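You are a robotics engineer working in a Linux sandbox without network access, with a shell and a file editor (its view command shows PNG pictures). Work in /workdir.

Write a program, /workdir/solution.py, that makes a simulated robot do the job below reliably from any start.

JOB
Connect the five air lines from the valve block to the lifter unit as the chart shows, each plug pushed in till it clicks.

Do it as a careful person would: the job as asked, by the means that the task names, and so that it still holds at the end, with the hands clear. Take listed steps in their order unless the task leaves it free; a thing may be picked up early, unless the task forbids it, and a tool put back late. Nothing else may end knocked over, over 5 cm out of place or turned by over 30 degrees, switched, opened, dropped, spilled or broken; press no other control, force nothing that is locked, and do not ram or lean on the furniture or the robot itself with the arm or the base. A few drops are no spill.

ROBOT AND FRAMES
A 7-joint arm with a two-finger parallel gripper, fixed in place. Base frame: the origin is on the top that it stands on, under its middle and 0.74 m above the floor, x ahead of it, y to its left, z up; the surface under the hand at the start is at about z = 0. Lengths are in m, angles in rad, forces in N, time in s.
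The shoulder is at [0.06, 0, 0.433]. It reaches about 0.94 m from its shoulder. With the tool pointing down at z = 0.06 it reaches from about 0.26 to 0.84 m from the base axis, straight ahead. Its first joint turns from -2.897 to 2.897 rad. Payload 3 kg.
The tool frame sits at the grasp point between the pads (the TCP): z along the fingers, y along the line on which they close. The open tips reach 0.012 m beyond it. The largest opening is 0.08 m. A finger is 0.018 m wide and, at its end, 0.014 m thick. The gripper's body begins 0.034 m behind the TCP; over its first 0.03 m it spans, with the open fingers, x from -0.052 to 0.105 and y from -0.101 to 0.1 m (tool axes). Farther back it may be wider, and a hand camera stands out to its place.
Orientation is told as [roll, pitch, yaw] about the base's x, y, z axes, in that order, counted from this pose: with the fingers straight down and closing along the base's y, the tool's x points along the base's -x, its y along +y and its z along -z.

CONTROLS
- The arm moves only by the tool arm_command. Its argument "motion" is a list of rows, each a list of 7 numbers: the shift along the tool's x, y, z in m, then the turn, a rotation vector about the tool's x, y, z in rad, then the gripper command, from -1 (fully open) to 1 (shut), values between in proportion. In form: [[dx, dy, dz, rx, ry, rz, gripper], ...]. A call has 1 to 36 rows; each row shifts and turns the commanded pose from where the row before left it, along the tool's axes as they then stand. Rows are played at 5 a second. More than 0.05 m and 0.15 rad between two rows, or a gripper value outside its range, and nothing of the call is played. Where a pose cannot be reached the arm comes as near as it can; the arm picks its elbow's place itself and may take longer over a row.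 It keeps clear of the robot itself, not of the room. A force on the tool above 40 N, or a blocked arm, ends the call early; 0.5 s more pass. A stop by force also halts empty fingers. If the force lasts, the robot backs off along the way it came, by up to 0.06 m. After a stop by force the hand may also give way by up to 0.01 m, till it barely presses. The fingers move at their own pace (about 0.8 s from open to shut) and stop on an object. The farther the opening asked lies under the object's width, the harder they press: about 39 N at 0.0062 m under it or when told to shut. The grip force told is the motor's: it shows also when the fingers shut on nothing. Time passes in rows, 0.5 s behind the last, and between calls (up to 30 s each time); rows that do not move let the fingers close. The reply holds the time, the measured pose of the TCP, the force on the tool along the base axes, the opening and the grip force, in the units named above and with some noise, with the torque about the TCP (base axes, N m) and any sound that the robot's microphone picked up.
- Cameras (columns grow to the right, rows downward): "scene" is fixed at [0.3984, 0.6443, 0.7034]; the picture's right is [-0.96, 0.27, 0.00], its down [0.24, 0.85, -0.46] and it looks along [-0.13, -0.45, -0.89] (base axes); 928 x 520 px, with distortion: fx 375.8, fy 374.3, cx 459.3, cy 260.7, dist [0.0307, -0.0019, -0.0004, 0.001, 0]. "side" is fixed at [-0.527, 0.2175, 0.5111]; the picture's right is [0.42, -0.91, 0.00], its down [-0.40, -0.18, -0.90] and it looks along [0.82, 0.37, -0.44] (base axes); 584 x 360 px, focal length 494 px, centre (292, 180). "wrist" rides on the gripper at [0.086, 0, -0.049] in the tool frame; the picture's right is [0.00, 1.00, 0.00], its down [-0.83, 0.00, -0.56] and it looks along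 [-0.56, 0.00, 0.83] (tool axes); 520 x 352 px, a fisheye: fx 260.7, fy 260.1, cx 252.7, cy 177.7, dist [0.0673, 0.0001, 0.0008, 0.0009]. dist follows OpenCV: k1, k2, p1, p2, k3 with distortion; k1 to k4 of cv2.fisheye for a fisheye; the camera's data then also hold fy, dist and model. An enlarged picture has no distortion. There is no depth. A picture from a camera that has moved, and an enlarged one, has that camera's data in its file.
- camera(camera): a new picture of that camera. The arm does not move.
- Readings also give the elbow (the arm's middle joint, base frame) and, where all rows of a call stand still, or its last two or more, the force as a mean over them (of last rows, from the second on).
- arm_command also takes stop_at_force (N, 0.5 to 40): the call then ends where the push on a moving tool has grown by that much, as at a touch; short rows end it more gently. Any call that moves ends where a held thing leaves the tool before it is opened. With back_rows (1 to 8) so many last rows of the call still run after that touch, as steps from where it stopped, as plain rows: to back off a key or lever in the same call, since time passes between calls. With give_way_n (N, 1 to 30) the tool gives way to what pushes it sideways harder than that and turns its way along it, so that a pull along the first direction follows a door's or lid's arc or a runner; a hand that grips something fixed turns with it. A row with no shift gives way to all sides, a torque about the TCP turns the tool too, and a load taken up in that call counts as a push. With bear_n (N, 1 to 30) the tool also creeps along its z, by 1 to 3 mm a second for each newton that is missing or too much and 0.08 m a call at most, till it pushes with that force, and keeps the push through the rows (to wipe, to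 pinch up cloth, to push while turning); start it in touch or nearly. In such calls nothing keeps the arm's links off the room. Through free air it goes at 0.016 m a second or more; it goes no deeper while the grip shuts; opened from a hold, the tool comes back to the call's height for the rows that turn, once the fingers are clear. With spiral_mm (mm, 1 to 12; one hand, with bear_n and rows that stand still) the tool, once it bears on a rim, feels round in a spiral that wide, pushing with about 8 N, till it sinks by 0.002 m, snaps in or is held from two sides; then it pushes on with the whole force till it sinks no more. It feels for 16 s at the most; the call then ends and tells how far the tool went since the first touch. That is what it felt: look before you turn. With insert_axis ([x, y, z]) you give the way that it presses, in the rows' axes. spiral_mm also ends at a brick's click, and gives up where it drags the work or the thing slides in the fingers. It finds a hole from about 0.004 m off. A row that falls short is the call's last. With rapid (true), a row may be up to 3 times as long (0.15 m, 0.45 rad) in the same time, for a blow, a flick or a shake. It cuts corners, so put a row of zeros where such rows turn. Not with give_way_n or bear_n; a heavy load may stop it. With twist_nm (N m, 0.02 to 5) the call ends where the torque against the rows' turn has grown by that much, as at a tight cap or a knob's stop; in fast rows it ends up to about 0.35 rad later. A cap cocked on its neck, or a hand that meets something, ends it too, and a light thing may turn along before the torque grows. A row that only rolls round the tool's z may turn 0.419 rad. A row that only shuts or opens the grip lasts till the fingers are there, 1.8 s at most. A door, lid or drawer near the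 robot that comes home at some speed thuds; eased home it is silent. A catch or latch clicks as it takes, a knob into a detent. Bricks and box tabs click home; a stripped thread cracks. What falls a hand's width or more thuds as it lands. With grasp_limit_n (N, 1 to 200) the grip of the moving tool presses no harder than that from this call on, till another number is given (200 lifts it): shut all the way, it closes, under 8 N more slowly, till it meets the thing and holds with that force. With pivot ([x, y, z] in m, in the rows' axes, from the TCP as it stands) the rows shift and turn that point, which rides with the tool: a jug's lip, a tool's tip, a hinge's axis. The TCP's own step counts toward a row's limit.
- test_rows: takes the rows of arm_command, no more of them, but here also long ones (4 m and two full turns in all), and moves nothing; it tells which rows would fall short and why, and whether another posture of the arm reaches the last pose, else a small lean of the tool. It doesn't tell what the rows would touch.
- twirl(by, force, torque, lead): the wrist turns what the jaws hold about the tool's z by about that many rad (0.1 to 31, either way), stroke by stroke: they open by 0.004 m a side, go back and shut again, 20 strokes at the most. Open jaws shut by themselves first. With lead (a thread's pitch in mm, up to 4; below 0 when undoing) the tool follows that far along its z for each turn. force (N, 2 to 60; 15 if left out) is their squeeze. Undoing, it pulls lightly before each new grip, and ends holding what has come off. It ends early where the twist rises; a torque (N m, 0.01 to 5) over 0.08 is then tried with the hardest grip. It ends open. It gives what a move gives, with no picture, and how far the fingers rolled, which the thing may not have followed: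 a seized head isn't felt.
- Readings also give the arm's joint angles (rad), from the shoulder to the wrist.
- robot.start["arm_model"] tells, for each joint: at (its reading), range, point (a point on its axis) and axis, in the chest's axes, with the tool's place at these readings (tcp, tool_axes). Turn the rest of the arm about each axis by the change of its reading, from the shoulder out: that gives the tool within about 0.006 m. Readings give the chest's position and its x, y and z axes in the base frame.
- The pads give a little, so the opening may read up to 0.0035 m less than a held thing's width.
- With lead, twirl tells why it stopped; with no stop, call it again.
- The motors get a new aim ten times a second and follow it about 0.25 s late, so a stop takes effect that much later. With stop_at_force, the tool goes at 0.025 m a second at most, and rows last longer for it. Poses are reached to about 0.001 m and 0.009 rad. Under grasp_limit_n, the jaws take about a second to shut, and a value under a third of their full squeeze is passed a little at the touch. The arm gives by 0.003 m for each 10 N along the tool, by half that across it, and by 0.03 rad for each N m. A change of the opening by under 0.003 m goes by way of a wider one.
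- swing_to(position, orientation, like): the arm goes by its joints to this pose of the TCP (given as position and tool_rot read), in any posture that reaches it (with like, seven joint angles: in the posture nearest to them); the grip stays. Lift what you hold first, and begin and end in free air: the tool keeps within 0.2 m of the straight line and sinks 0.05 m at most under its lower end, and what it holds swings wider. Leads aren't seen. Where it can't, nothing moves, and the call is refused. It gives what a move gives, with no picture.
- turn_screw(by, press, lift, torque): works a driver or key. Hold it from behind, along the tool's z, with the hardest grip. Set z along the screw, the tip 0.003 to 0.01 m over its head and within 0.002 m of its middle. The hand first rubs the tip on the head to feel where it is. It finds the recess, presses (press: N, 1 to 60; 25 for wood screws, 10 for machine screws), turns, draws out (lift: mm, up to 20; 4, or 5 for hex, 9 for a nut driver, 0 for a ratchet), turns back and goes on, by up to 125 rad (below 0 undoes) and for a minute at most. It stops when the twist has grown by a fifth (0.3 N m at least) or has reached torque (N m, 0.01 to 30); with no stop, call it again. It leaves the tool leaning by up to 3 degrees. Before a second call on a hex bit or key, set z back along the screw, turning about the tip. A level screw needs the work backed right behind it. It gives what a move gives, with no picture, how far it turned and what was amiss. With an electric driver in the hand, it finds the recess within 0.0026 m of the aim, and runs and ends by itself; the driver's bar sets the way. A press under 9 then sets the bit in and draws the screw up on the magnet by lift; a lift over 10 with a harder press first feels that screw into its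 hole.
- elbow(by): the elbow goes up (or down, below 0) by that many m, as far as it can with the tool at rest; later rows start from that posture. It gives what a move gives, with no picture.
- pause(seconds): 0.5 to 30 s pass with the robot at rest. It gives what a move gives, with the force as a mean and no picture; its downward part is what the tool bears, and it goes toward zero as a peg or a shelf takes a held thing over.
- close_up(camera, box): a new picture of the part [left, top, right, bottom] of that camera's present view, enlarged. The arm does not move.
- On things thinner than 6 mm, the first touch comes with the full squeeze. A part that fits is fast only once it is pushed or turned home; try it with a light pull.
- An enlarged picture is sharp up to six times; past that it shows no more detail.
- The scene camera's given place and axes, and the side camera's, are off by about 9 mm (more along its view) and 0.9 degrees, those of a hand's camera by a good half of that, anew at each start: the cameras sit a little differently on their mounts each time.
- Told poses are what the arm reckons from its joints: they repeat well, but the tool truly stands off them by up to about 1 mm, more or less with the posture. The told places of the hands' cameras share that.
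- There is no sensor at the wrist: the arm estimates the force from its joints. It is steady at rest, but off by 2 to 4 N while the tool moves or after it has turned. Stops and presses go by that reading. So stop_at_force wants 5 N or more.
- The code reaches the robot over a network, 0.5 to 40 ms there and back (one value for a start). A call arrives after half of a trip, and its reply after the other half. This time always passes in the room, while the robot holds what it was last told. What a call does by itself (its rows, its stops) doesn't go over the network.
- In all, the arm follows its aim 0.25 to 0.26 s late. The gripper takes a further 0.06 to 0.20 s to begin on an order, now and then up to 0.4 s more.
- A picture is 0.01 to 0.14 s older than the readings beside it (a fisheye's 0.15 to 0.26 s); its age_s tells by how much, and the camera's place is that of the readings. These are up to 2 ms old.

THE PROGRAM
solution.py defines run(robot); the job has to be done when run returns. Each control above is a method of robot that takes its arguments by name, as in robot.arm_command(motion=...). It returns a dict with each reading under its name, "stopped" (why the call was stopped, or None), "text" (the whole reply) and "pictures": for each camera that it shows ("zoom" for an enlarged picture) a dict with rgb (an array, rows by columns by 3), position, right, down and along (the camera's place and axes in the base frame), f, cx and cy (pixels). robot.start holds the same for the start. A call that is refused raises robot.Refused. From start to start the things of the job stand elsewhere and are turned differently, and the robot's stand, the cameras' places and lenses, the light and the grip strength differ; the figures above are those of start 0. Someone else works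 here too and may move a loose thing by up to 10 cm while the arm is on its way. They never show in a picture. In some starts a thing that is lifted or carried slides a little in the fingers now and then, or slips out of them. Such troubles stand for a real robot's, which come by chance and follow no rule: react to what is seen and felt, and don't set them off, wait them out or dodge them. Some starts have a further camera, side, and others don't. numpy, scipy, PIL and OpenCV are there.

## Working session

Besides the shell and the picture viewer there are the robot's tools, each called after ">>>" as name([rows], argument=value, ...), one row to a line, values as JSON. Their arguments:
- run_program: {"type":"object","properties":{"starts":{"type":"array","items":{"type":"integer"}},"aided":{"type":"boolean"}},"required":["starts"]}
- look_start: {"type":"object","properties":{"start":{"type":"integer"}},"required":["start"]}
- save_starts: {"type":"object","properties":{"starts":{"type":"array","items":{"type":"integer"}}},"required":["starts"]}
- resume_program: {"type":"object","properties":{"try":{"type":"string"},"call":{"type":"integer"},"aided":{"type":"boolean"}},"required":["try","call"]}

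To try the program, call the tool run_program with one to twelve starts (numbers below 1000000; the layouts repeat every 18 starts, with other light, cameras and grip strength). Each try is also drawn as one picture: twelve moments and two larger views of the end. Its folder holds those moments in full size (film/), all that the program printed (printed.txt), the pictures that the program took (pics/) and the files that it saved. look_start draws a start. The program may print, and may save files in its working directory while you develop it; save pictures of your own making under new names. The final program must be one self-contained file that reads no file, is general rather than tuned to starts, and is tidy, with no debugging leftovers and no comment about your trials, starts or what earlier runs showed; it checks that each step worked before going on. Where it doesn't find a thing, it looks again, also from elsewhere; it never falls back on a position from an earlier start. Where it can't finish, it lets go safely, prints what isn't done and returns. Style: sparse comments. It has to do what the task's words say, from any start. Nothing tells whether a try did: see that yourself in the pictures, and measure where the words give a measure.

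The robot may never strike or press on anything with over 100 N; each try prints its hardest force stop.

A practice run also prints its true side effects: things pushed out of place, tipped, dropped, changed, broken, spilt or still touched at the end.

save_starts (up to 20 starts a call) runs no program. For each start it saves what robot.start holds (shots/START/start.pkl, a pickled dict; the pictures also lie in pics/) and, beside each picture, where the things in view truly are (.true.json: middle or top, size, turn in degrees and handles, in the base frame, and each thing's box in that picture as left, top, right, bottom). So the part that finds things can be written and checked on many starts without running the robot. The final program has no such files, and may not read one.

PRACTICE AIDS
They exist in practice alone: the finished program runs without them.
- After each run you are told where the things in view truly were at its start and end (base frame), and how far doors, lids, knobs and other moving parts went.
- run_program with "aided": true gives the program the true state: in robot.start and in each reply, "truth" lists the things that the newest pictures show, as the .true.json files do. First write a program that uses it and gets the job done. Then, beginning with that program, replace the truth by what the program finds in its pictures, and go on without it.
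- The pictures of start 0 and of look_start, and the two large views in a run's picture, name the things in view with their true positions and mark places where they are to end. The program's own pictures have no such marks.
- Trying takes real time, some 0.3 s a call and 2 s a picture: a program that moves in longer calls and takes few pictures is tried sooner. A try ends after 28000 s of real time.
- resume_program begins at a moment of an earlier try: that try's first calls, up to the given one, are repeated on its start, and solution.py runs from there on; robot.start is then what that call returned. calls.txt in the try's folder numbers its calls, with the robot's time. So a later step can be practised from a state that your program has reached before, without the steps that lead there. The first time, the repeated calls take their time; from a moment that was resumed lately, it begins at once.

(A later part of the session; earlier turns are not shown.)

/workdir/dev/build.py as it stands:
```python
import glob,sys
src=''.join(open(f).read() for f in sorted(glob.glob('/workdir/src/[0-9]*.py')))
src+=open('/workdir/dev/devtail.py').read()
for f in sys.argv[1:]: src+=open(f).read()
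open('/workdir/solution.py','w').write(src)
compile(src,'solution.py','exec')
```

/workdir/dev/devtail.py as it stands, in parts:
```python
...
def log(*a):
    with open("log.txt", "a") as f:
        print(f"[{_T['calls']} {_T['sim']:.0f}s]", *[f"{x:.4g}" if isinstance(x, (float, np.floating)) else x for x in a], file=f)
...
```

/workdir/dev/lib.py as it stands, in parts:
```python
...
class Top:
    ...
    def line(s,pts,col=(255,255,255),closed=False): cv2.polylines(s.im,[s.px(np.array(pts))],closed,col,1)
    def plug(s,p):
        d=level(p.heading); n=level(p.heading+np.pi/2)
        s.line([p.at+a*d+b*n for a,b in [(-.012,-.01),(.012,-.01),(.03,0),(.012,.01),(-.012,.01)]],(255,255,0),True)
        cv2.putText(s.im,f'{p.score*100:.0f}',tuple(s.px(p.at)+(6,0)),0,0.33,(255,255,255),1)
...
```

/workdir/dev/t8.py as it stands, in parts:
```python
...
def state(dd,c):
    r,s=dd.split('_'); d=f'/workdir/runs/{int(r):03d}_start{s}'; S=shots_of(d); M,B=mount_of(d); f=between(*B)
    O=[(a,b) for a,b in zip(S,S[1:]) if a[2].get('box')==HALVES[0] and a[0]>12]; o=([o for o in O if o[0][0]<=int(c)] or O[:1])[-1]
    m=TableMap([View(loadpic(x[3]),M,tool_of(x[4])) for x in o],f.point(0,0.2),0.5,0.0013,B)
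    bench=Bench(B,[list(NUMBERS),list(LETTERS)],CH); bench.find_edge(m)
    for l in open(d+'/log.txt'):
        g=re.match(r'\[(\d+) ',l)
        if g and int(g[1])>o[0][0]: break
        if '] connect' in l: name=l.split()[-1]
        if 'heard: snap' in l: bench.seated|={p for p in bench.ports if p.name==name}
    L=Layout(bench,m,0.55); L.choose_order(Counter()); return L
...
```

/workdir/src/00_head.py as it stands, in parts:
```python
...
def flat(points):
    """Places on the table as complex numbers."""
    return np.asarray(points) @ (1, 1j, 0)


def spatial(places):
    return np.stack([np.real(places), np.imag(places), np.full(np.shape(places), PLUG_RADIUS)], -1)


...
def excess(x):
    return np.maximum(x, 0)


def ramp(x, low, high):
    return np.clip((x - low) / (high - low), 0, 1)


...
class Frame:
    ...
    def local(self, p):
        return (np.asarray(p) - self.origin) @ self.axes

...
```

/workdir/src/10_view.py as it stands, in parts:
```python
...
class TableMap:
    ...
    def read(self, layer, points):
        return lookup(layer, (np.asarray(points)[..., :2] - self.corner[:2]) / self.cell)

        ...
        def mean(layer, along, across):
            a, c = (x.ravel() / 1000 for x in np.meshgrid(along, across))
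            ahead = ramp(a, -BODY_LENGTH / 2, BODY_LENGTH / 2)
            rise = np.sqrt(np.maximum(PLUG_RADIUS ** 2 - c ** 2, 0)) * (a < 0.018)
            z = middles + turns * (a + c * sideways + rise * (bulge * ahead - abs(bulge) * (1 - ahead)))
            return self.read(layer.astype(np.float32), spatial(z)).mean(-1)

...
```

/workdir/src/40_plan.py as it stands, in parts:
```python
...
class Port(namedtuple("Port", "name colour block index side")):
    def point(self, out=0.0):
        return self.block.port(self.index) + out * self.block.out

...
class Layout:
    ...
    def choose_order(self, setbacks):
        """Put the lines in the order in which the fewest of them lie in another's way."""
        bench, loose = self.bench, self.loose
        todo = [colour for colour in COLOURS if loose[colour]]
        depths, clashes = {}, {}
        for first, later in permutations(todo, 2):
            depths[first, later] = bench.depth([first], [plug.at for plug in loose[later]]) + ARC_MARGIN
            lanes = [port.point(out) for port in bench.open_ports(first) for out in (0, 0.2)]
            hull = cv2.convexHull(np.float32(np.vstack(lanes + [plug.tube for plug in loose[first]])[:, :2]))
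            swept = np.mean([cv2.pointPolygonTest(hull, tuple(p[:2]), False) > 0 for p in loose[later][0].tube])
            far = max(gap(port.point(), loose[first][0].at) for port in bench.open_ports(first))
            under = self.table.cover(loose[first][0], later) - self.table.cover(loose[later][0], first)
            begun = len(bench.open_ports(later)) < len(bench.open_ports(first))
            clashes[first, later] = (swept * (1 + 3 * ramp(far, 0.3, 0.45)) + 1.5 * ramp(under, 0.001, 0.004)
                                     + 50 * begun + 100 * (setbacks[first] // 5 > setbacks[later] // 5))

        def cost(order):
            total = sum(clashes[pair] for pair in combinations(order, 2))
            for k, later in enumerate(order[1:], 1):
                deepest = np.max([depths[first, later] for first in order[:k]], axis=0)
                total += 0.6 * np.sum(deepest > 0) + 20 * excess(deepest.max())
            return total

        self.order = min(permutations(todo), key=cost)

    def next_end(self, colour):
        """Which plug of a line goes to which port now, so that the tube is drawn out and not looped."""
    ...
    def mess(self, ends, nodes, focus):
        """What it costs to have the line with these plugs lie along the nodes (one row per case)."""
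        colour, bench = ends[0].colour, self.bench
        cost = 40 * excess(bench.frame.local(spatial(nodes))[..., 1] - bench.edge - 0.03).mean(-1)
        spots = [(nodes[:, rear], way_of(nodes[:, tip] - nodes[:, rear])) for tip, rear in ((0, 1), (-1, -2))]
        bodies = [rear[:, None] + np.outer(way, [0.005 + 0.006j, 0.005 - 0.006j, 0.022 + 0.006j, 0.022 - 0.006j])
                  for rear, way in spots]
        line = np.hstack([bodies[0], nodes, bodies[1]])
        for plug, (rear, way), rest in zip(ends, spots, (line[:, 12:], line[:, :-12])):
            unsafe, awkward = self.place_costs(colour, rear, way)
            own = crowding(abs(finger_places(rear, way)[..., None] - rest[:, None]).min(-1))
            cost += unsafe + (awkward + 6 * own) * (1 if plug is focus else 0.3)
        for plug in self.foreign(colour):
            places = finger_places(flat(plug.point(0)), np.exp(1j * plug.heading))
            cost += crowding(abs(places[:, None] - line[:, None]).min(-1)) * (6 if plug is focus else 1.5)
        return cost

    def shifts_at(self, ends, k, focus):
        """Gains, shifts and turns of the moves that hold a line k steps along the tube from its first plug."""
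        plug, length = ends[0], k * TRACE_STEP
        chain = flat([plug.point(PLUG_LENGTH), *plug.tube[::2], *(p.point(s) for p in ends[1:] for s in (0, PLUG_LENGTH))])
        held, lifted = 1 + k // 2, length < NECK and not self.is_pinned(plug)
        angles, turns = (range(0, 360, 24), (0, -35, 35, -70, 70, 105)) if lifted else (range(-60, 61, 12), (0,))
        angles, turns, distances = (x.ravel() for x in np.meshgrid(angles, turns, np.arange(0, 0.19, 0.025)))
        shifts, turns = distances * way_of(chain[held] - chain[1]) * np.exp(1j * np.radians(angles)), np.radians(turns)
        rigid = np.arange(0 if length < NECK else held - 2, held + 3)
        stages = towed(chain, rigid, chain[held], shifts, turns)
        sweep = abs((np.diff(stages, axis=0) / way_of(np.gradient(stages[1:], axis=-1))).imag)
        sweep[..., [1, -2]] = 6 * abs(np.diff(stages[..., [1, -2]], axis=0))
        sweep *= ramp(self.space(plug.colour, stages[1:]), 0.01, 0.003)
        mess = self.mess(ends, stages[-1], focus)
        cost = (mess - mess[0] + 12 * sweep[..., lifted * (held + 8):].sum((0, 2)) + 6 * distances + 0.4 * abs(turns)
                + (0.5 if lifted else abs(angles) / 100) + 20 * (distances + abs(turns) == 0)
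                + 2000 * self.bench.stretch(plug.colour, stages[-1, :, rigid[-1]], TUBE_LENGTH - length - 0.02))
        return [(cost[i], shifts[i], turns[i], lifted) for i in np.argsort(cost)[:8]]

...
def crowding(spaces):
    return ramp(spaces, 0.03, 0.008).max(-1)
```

View /workdir/v/m.png

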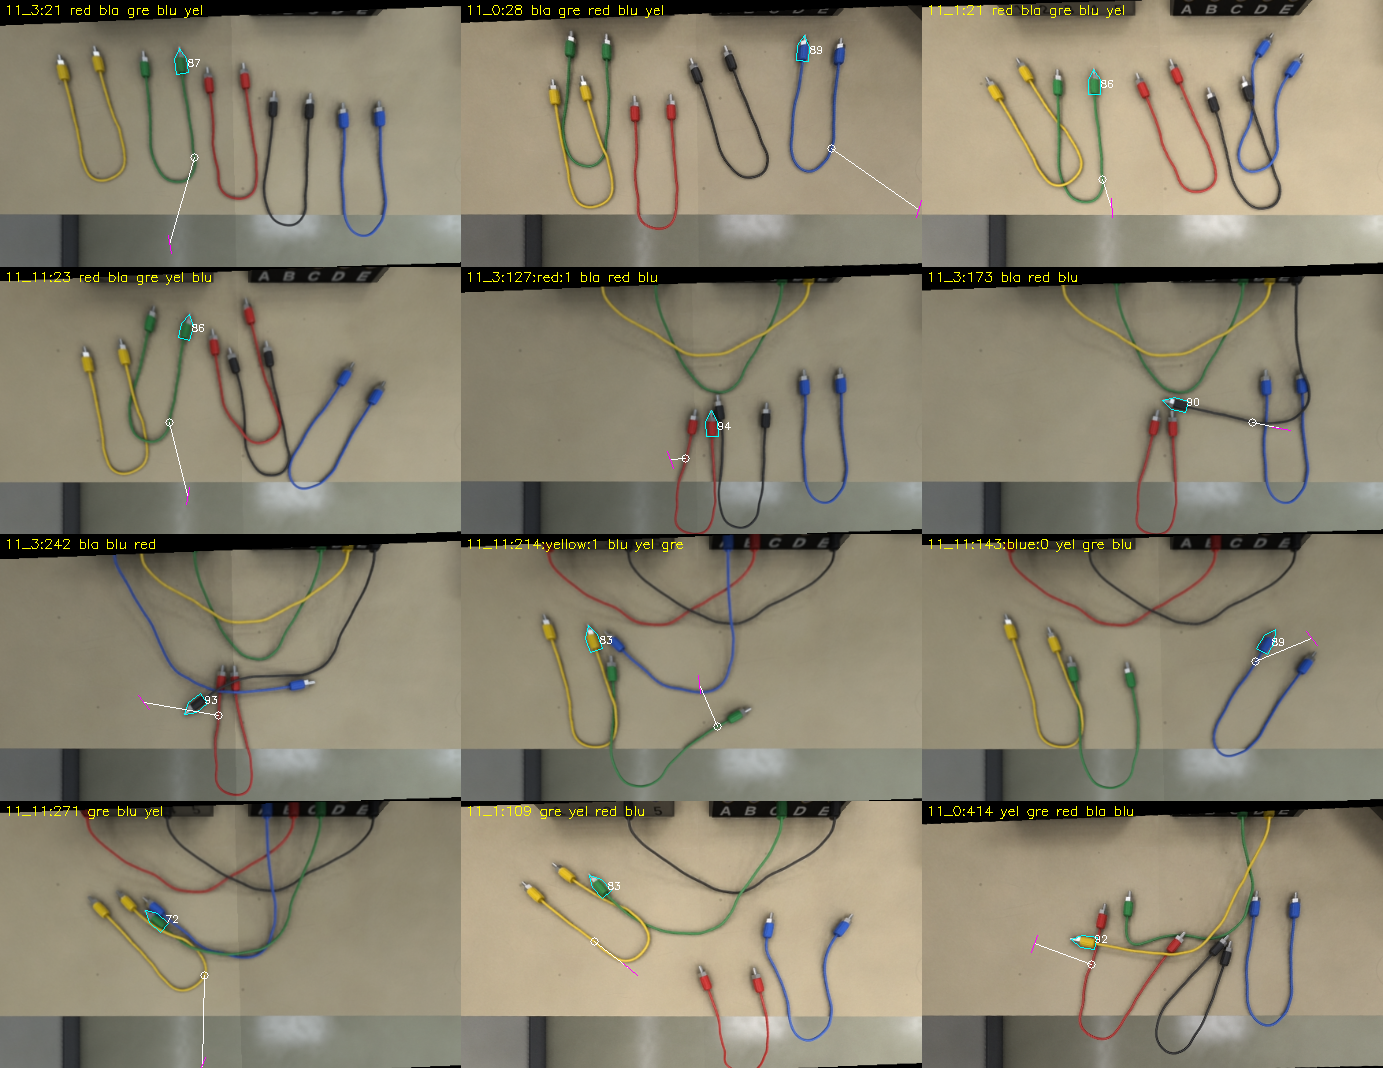

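```bash
cd /workdir; python - <<'E'
s=open('src/40_plan.py').read()
s=s.replace('''        """What it costs to have the line with these plugs lie along the nodes (one row per case)."""
        colour, bench = ends[0].colour, self.bench
        cost = 40 * excess(bench.frame.local(spatial(nodes))[..., 1] - bench.edge - 0.03).mean(-1)
''','''        """The costs, to the rest and to the focus plug, of a line lying along the nodes (one row per case)."""
        colour, bench = ends[0].colour, self.bench
        costs = [40 * excess(bench.frame.local(spatial(nodes))[..., 1] - bench.edge - 0.03).mean(-1), 0]
''')
s=s.replace("cost += unsafe + (awkward + 6 * own) * (1 if plug is focus else 0.3)","costs[plug is focus] += unsafe + (awkward + 4 * own) * (1 if plug is focus else 0.3)")
s=s.replace('''            cost += crowding(abs(places[:, None] - line[:, None]).min(-1)) * (6 if plug is focus else 1.5)
        return cost
''','''            crowded = crowding(abs(places[:, None] - line[:, None]).min(-1))
            costs[plug is focus] += 6 * crowded * (1 if plug is focus else 0.3)
        return costs
''')
s=s.replace('''        mess = self.mess(ends, stages[-1], focus)
        cost = (mess - mess[0] + 12 *''','''        rest, own = (mess - mess[0] for mess in self.mess(ends, stages[-1], focus))
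        cost = (own + np.maximum(rest, 0.12 * rest) + 12 *''')
s=s.replace('''            clashes[first, later] = (swept * (1 + 3 * ramp(far, 0.3, 0.45)) + 1.5 * ramp(under, 0.001, 0.004)
''','''            line = np.vstack([plug.point(s) for plug in loose[later] for s in (0.01, 0.03)] + [loose[later][0].tube])
            touching = ramp(abs(flat(line - self.next_end(first)[0].at)).min(), 0.04, 0.025)
            clashes[first, later] = (swept * (1 + 3 * ramp(far, 0.3, 0.45)) + 1.5 * ramp(under, 0.001, 0.004) + touching
''')
open('src/40_plan.py','w').write(s)
E
cat > dev/s.py <<'E'
"""s.py run [starts] : condensed logs"""
import sys,glob,re
for d in sorted(glob.glob(f'/workdir/runs/{int(sys.argv[1]):03d}_start*')):
    s=d.split('start')[1]
    if len(sys.argv)>2 and s not in sys.argv[2:]: continue
    out=[]; last=''
    for l in open(d+'/log.txt'):
        g=re.match(r'\[(\d+) (\d+)s\] +(.*)',l)
        if not g: out.append(l[:110]); continue
        c,t,x=g.groups()
        if x.startswith('====='):
            o=''.join({'black':'k'}.get(w,w[0]) for w in x.split()[2:])
            if not last.endswith(o): out.append('<'+o+'>')
            last=o
        elif x.startswith('connect'): out.append(f'{c}:'+x.split()[1][:3]+x.split()[2])
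        elif x.startswith('clear'): out.append(f'{c}:clear')
        elif x.startswith('shift'): out.append('~'+x.split()[1][:3]+('^' if 'True' in x else ''))
        elif x.startswith('BLOCKED'): out.append('B('+x.split()[-1]+')')
        elif x[:4].isupper() and x[:2].isalpha(): out.append(f'**{c}:{x[:70]}**')
        elif x.startswith('>'):
            if 'heard: snap' in x and 'pop' not in x: out.append('ok')
            elif 'approached as far as the arm can: row 1' not in x or len(x)>70: out.append(f'[{c}:'+x[2:].replace('stopped in row','').replace('the force on the tool','F').replace('(the readings are from after the stop)','').replace('out of reach, approached as far as the arm can','OOR')[:100]+']')
        elif x.startswith('real'): out.append(f'END {t}s {x}')
    print('==',s,' '.join(out))
E
python dev/build.py
```

```text
(no output)
```

>>> run_program(starts=[3,0,11,4], aided=true)

```text
start 3: the program ran to its end; ended at 382 s after 276 calls; force stops 0; side effects: none; picture: runs/012_start3/film.png
truly, at the start (base frame, m): red air line middle [0.544, 0.328, 0.003]; red plug middle [0.587, 0.216, 0.008], turned -173.0 degrees; red plug middle [0.527, 0.209, 0.008], turned -173.0 degrees; blue air line middle [0.329, 0.388, 0.003]; blue plug middle [0.364, 0.274, 0.008], turned -177.0 degrees; blue plug middle [0.305, 0.271, 0.008], turned -177.0 degrees; yellow air line middle [0.773, 0.301, 0.003]; yellow plug middle [0.829, 0.195, 0.008], turned -166.0 degrees; yellow plug middle [0.771, 0.181, 0.008], turned -166.0 degrees; black air line middle [0.456, 0.373, 0.003]; black plug middle [0.48, 0.255, 0.008], turned 177.0 degrees; black plug middle [0.42, 0.258, 0.008], turned 177.0 degrees; green air line middle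 [0.65, 0.302, 0.003]; green plug middle [0.693, 0.19, 0.008], turned -174.0 degrees; green plug middle [0.633, 0.183, 0.008], turned -174.0 degrees; air line chart middle [0.448, -0.134, 0.133], turned 175.0 degrees
truly, at the end (base frame, m): red air line middle [0.61, 0.193, 0.021]; red plug middle [0.765, 0.114, 0.042], turned -180.0 degrees; red plug middle [0.455, 0.114, 0.042], turned 180.0 degrees; blue air line middle [0.605, 0.213, 0.023]; blue plug middle [0.725, 0.114, 0.042], turned -180.0 degrees; blue plug middle [0.495, 0.114, 0.042], turned 180.0 degrees; yellow air line middle [0.529, 0.196, 0.03]; yellow plug middle [0.685, 0.114, 0.042], turned -180.0 degrees; yellow plug middle [0.375, 0.114, 0.042], turned 180.0 degrees; black air line middle [0.49, 0.194, 0.023]; black plug middle [0.645, 0.114, 0.042], turned -179.0 degrees; black plug middle [0.335, 0.114, 0.042], turned 180.0 degrees; green air line middle [0.51, 0.22, 0.021]; green plug middle [0.605, 0.114, 0.042], turned -180.0 degrees; green plug middle [0.415, 0.114, 0.042], turned 180.0 degrees; air line chart middle [0.448, -0.134, 0.133], turned 175.0 degrees
10 5 {'yellow': 2}

start 0: the program ran to its end; ended at 954 s after 689 calls; force stops 0; side effects: none; picture: runs/012_start0/film.png
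truly, at the start (base frame, m): red air line middle [0.128, 0.663, 0.003]; red plug middle [0.233, 0.606, 0.008], turned -133.0 degrees; red plug middle [0.193, 0.562, 0.008], turned -133.0 degrees; blue air line middle [0.01, 0.408, 0.003]; blue plug middle [0.107, 0.338, 0.008], turned -140.0 degrees; blue plug middle [0.061, 0.3, 0.008], turned -140.0 degrees; yellow air line middle [0.234, 0.724, 0.005]; yellow plug middle [0.347, 0.681, 0.007], turned -128.0 degrees; yellow plug middle [0.315, 0.641, 0.007], turned -121.0 degrees; black air line middle [0.089, 0.512, 0.003]; black plug middle [0.207, 0.491, 0.008], turned -114.0 degrees; black plug middle [0.183, 0.437, 0.008], turned -114.0 degrees; green air line middle [0.283, 0.672, 0.003]; green plug middle [0.384, 0.606, 0.008], turned -139.0 degrees; green plug middle [0.338, 0.567, 0.008], turned -134.0 degrees
truly, at the end (base frame, m): red air line middle [0.257, 0.533, 0.025]; red plug middle [0.425, 0.586, 0.042], turned -134.0 degrees; red plug middle [0.206, 0.367, 0.042], turned -135.0 degrees; blue air line middle [0.298, 0.654, 0.018]; blue plug middle [0.397, 0.558, 0.042], turned -135.0 degrees; blue plug middle [0.185, 0.623, 0.008], turned 70.0 degrees; yellow air line middle [0.201, 0.477, 0.026]; yellow plug middle [0.368, 0.53, 0.042], turned -134.0 degrees; yellow plug middle [0.149, 0.311, 0.042], turned -135.0 degrees; black air line middle [0.008, 0.68, -0.026]; black plug middle [0.095, 0.593, 0.007], turned 54.0 degrees; black plug middle [0.11, 0.673, 0.007], turned 62.0 degrees; green air line middle [0.173, 0.483, 0.018]; green plug middle [0.311, 0.473, 0.042], turned -134.0 degrees; green plug middle [0.177, 0.339, 0.042], turned -135.0 degrees; air line chart middle [0.473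, 0.311, 0.133], turned -126.0 degrees
7 35 {'black': 5, 'yellow': 3, 'red': 2, 'blue': 2}

start 11: the program ran to its end; ended at 1089 s after 842 calls; force stops 1, the hardest at 40 N; side effects: al black plug0 on the floor; al black plug1 on the floor; picture: runs/012_start11/film.png
truly, at the start (base frame, m): red air line middle [0.468, 0.392, 0.004]; red plug middle [0.528, 0.308, 0.008], turned -172.0 degrees; red plug middle [0.471, 0.257, 0.007], turned -166.0 degrees; blue air line middle [0.343, 0.474, 0.003]; blue plug middle [0.309, 0.36, 0.008], turned 149.0 degrees; blue plug middle [0.257, 0.391, 0.008], turned 149.0 degrees; yellow air line middle [0.683, 0.443, 0.004]; yellow plug middle [0.737, 0.336, 0.008], turned -168.0 degrees; yellow plug middle [0.677, 0.324, 0.008], turned -167.0 degrees; black air line middle [0.445, 0.446, 0.003]; black plug middle [0.497, 0.338, 0.008], turned -163.0 degrees; black plug middle [0.439, 0.327, 0.008], turned -170.0 degrees; green air line middle [0.626, 0.388, 0.004]; green plug middle [0.631, 0.269, 0.008], turned 167.0 degrees; green plug middle [0.572, 0.281, 0.008], turned 167.0 degrees
truly, at the end (base frame, m): red air line middle [0.558, 0.295, 0.021]; red plug middle [0.714, 0.214, 0.042], turned -178.0 degrees; red plug middle [0.405, 0.214, 0.042], turned 179.0 degrees; blue air line middle [0.652, 0.333, 0.014]; blue plug middle [0.675, 0.214, 0.042], turned 180.0 degrees; blue plug middle [0.758, 0.383, 0.007], turned -63.0 degrees; yellow air line middle [0.484, 0.289, 0.039]; yellow plug middle [0.635, 0.214, 0.042], turned -180.0 degrees; yellow plug middle [0.325, 0.214, 0.042], turned 180.0 degrees; black air line middle [0.476, 0.549, -0.733]; black plug middle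 [0.496, 0.684, -0.733], turned -163.0 degrees; black plug middle [0.55, 0.532, -0.733], turned 83.0 degrees; green air line middle [0.402, 0.31, 0.022]; green plug middle [0.31, 0.263, 0.008], turned 126.0 degrees; green plug middle [0.366, 0.215, 0.042], turned 178.0 degrees; air line chart middle [0.567, -0.008, 0.133], turned -178.0 degrees
6 35 {'black': 5, 'green': 5, 'blue': 1}

start 4: the program ran to its end; ended at 780 s after 741 calls; force stops 1, the hardest at 40 N; side effects: al black plug0 on the floor; al black plug1 on the floor; picture: runs/012_start4/film.png
truly, at the start (base frame, m): red air line middle [0.124, 0.569, 0.005]; red plug middle [0.232, 0.511, 0.007], turned -132.0 degrees; red plug middle [0.188, 0.471, 0.007], turned -131.0 degrees; blue air line middle [-0.096, 0.449, 0.003]; blue plug middle [0.024, 0.451, 0.008], turned -104.0 degrees; blue plug middle [0.01, 0.393, 0.008], turned -104.0 degrees; yellow air line middle [0.243, 0.72, 0.006]; yellow plug middle [0.358, 0.696, 0.007], turned -114.0 degrees; yellow plug middle [0.335, 0.641, 0.007], turned -123.0 degrees; black air line middle [0.086, 0.498, 0.004]; black plug middle [0.176, 0.426, 0.007], turned -144.0 degrees; black plug middle [0.136, 0.386, 0.008], turned -142.0 degrees; green air line middle [0.246, 0.7, 0.003]; green plug middle [0.301, 0.587, 0.008], turned -167.0 degrees; green plug middle [0.237, 0.586, 0.008], turned -163.0 degrees
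truly, at the end (base frame, m): red air line middle [0.257, 0.532, 0.021]; red plug middle [0.424, 0.586, 0.042], turned -134.0 degrees; red plug middle [0.206, 0.367, 0.042], turned -136.0 degrees; blue air line middle [0.246, 0.547, 0.022]; blue plug middle [0.396, 0.558, 0.042], turned -135.0 degrees; blue plug middle [0.234, 0.395, 0.042], turned -135.0 degrees; yellow air line middle [0.21, 0.597, 0.013]; yellow plug middle [0.368, 0.53, 0.042], turned -135.0 degrees; yellow plug middle [0.07, 0.492, 0.007], turned 145.0 degrees; black air line middle [-0.096, 0.486, -0.736]; black plug middle [-0.213, 0.578, -0.733], turned 46.0 degrees; black plug middle [-0.118, 0.563, -0.733], turned 51.0 degrees; green air line middle [0.171, 0.482, 0.02]; green plug middle [0.312, 0.473, 0.042], turned -135.0 degrees; green plug middle [0.177, 0.339, 0.042], turned -135.0 degrees; air line chart middle [0.464, 0.286, 0.133], turned -139.0 degrees
7 35 {'black': 23, 'green': 1, 'blue': 1, 'yellow': 1}
```

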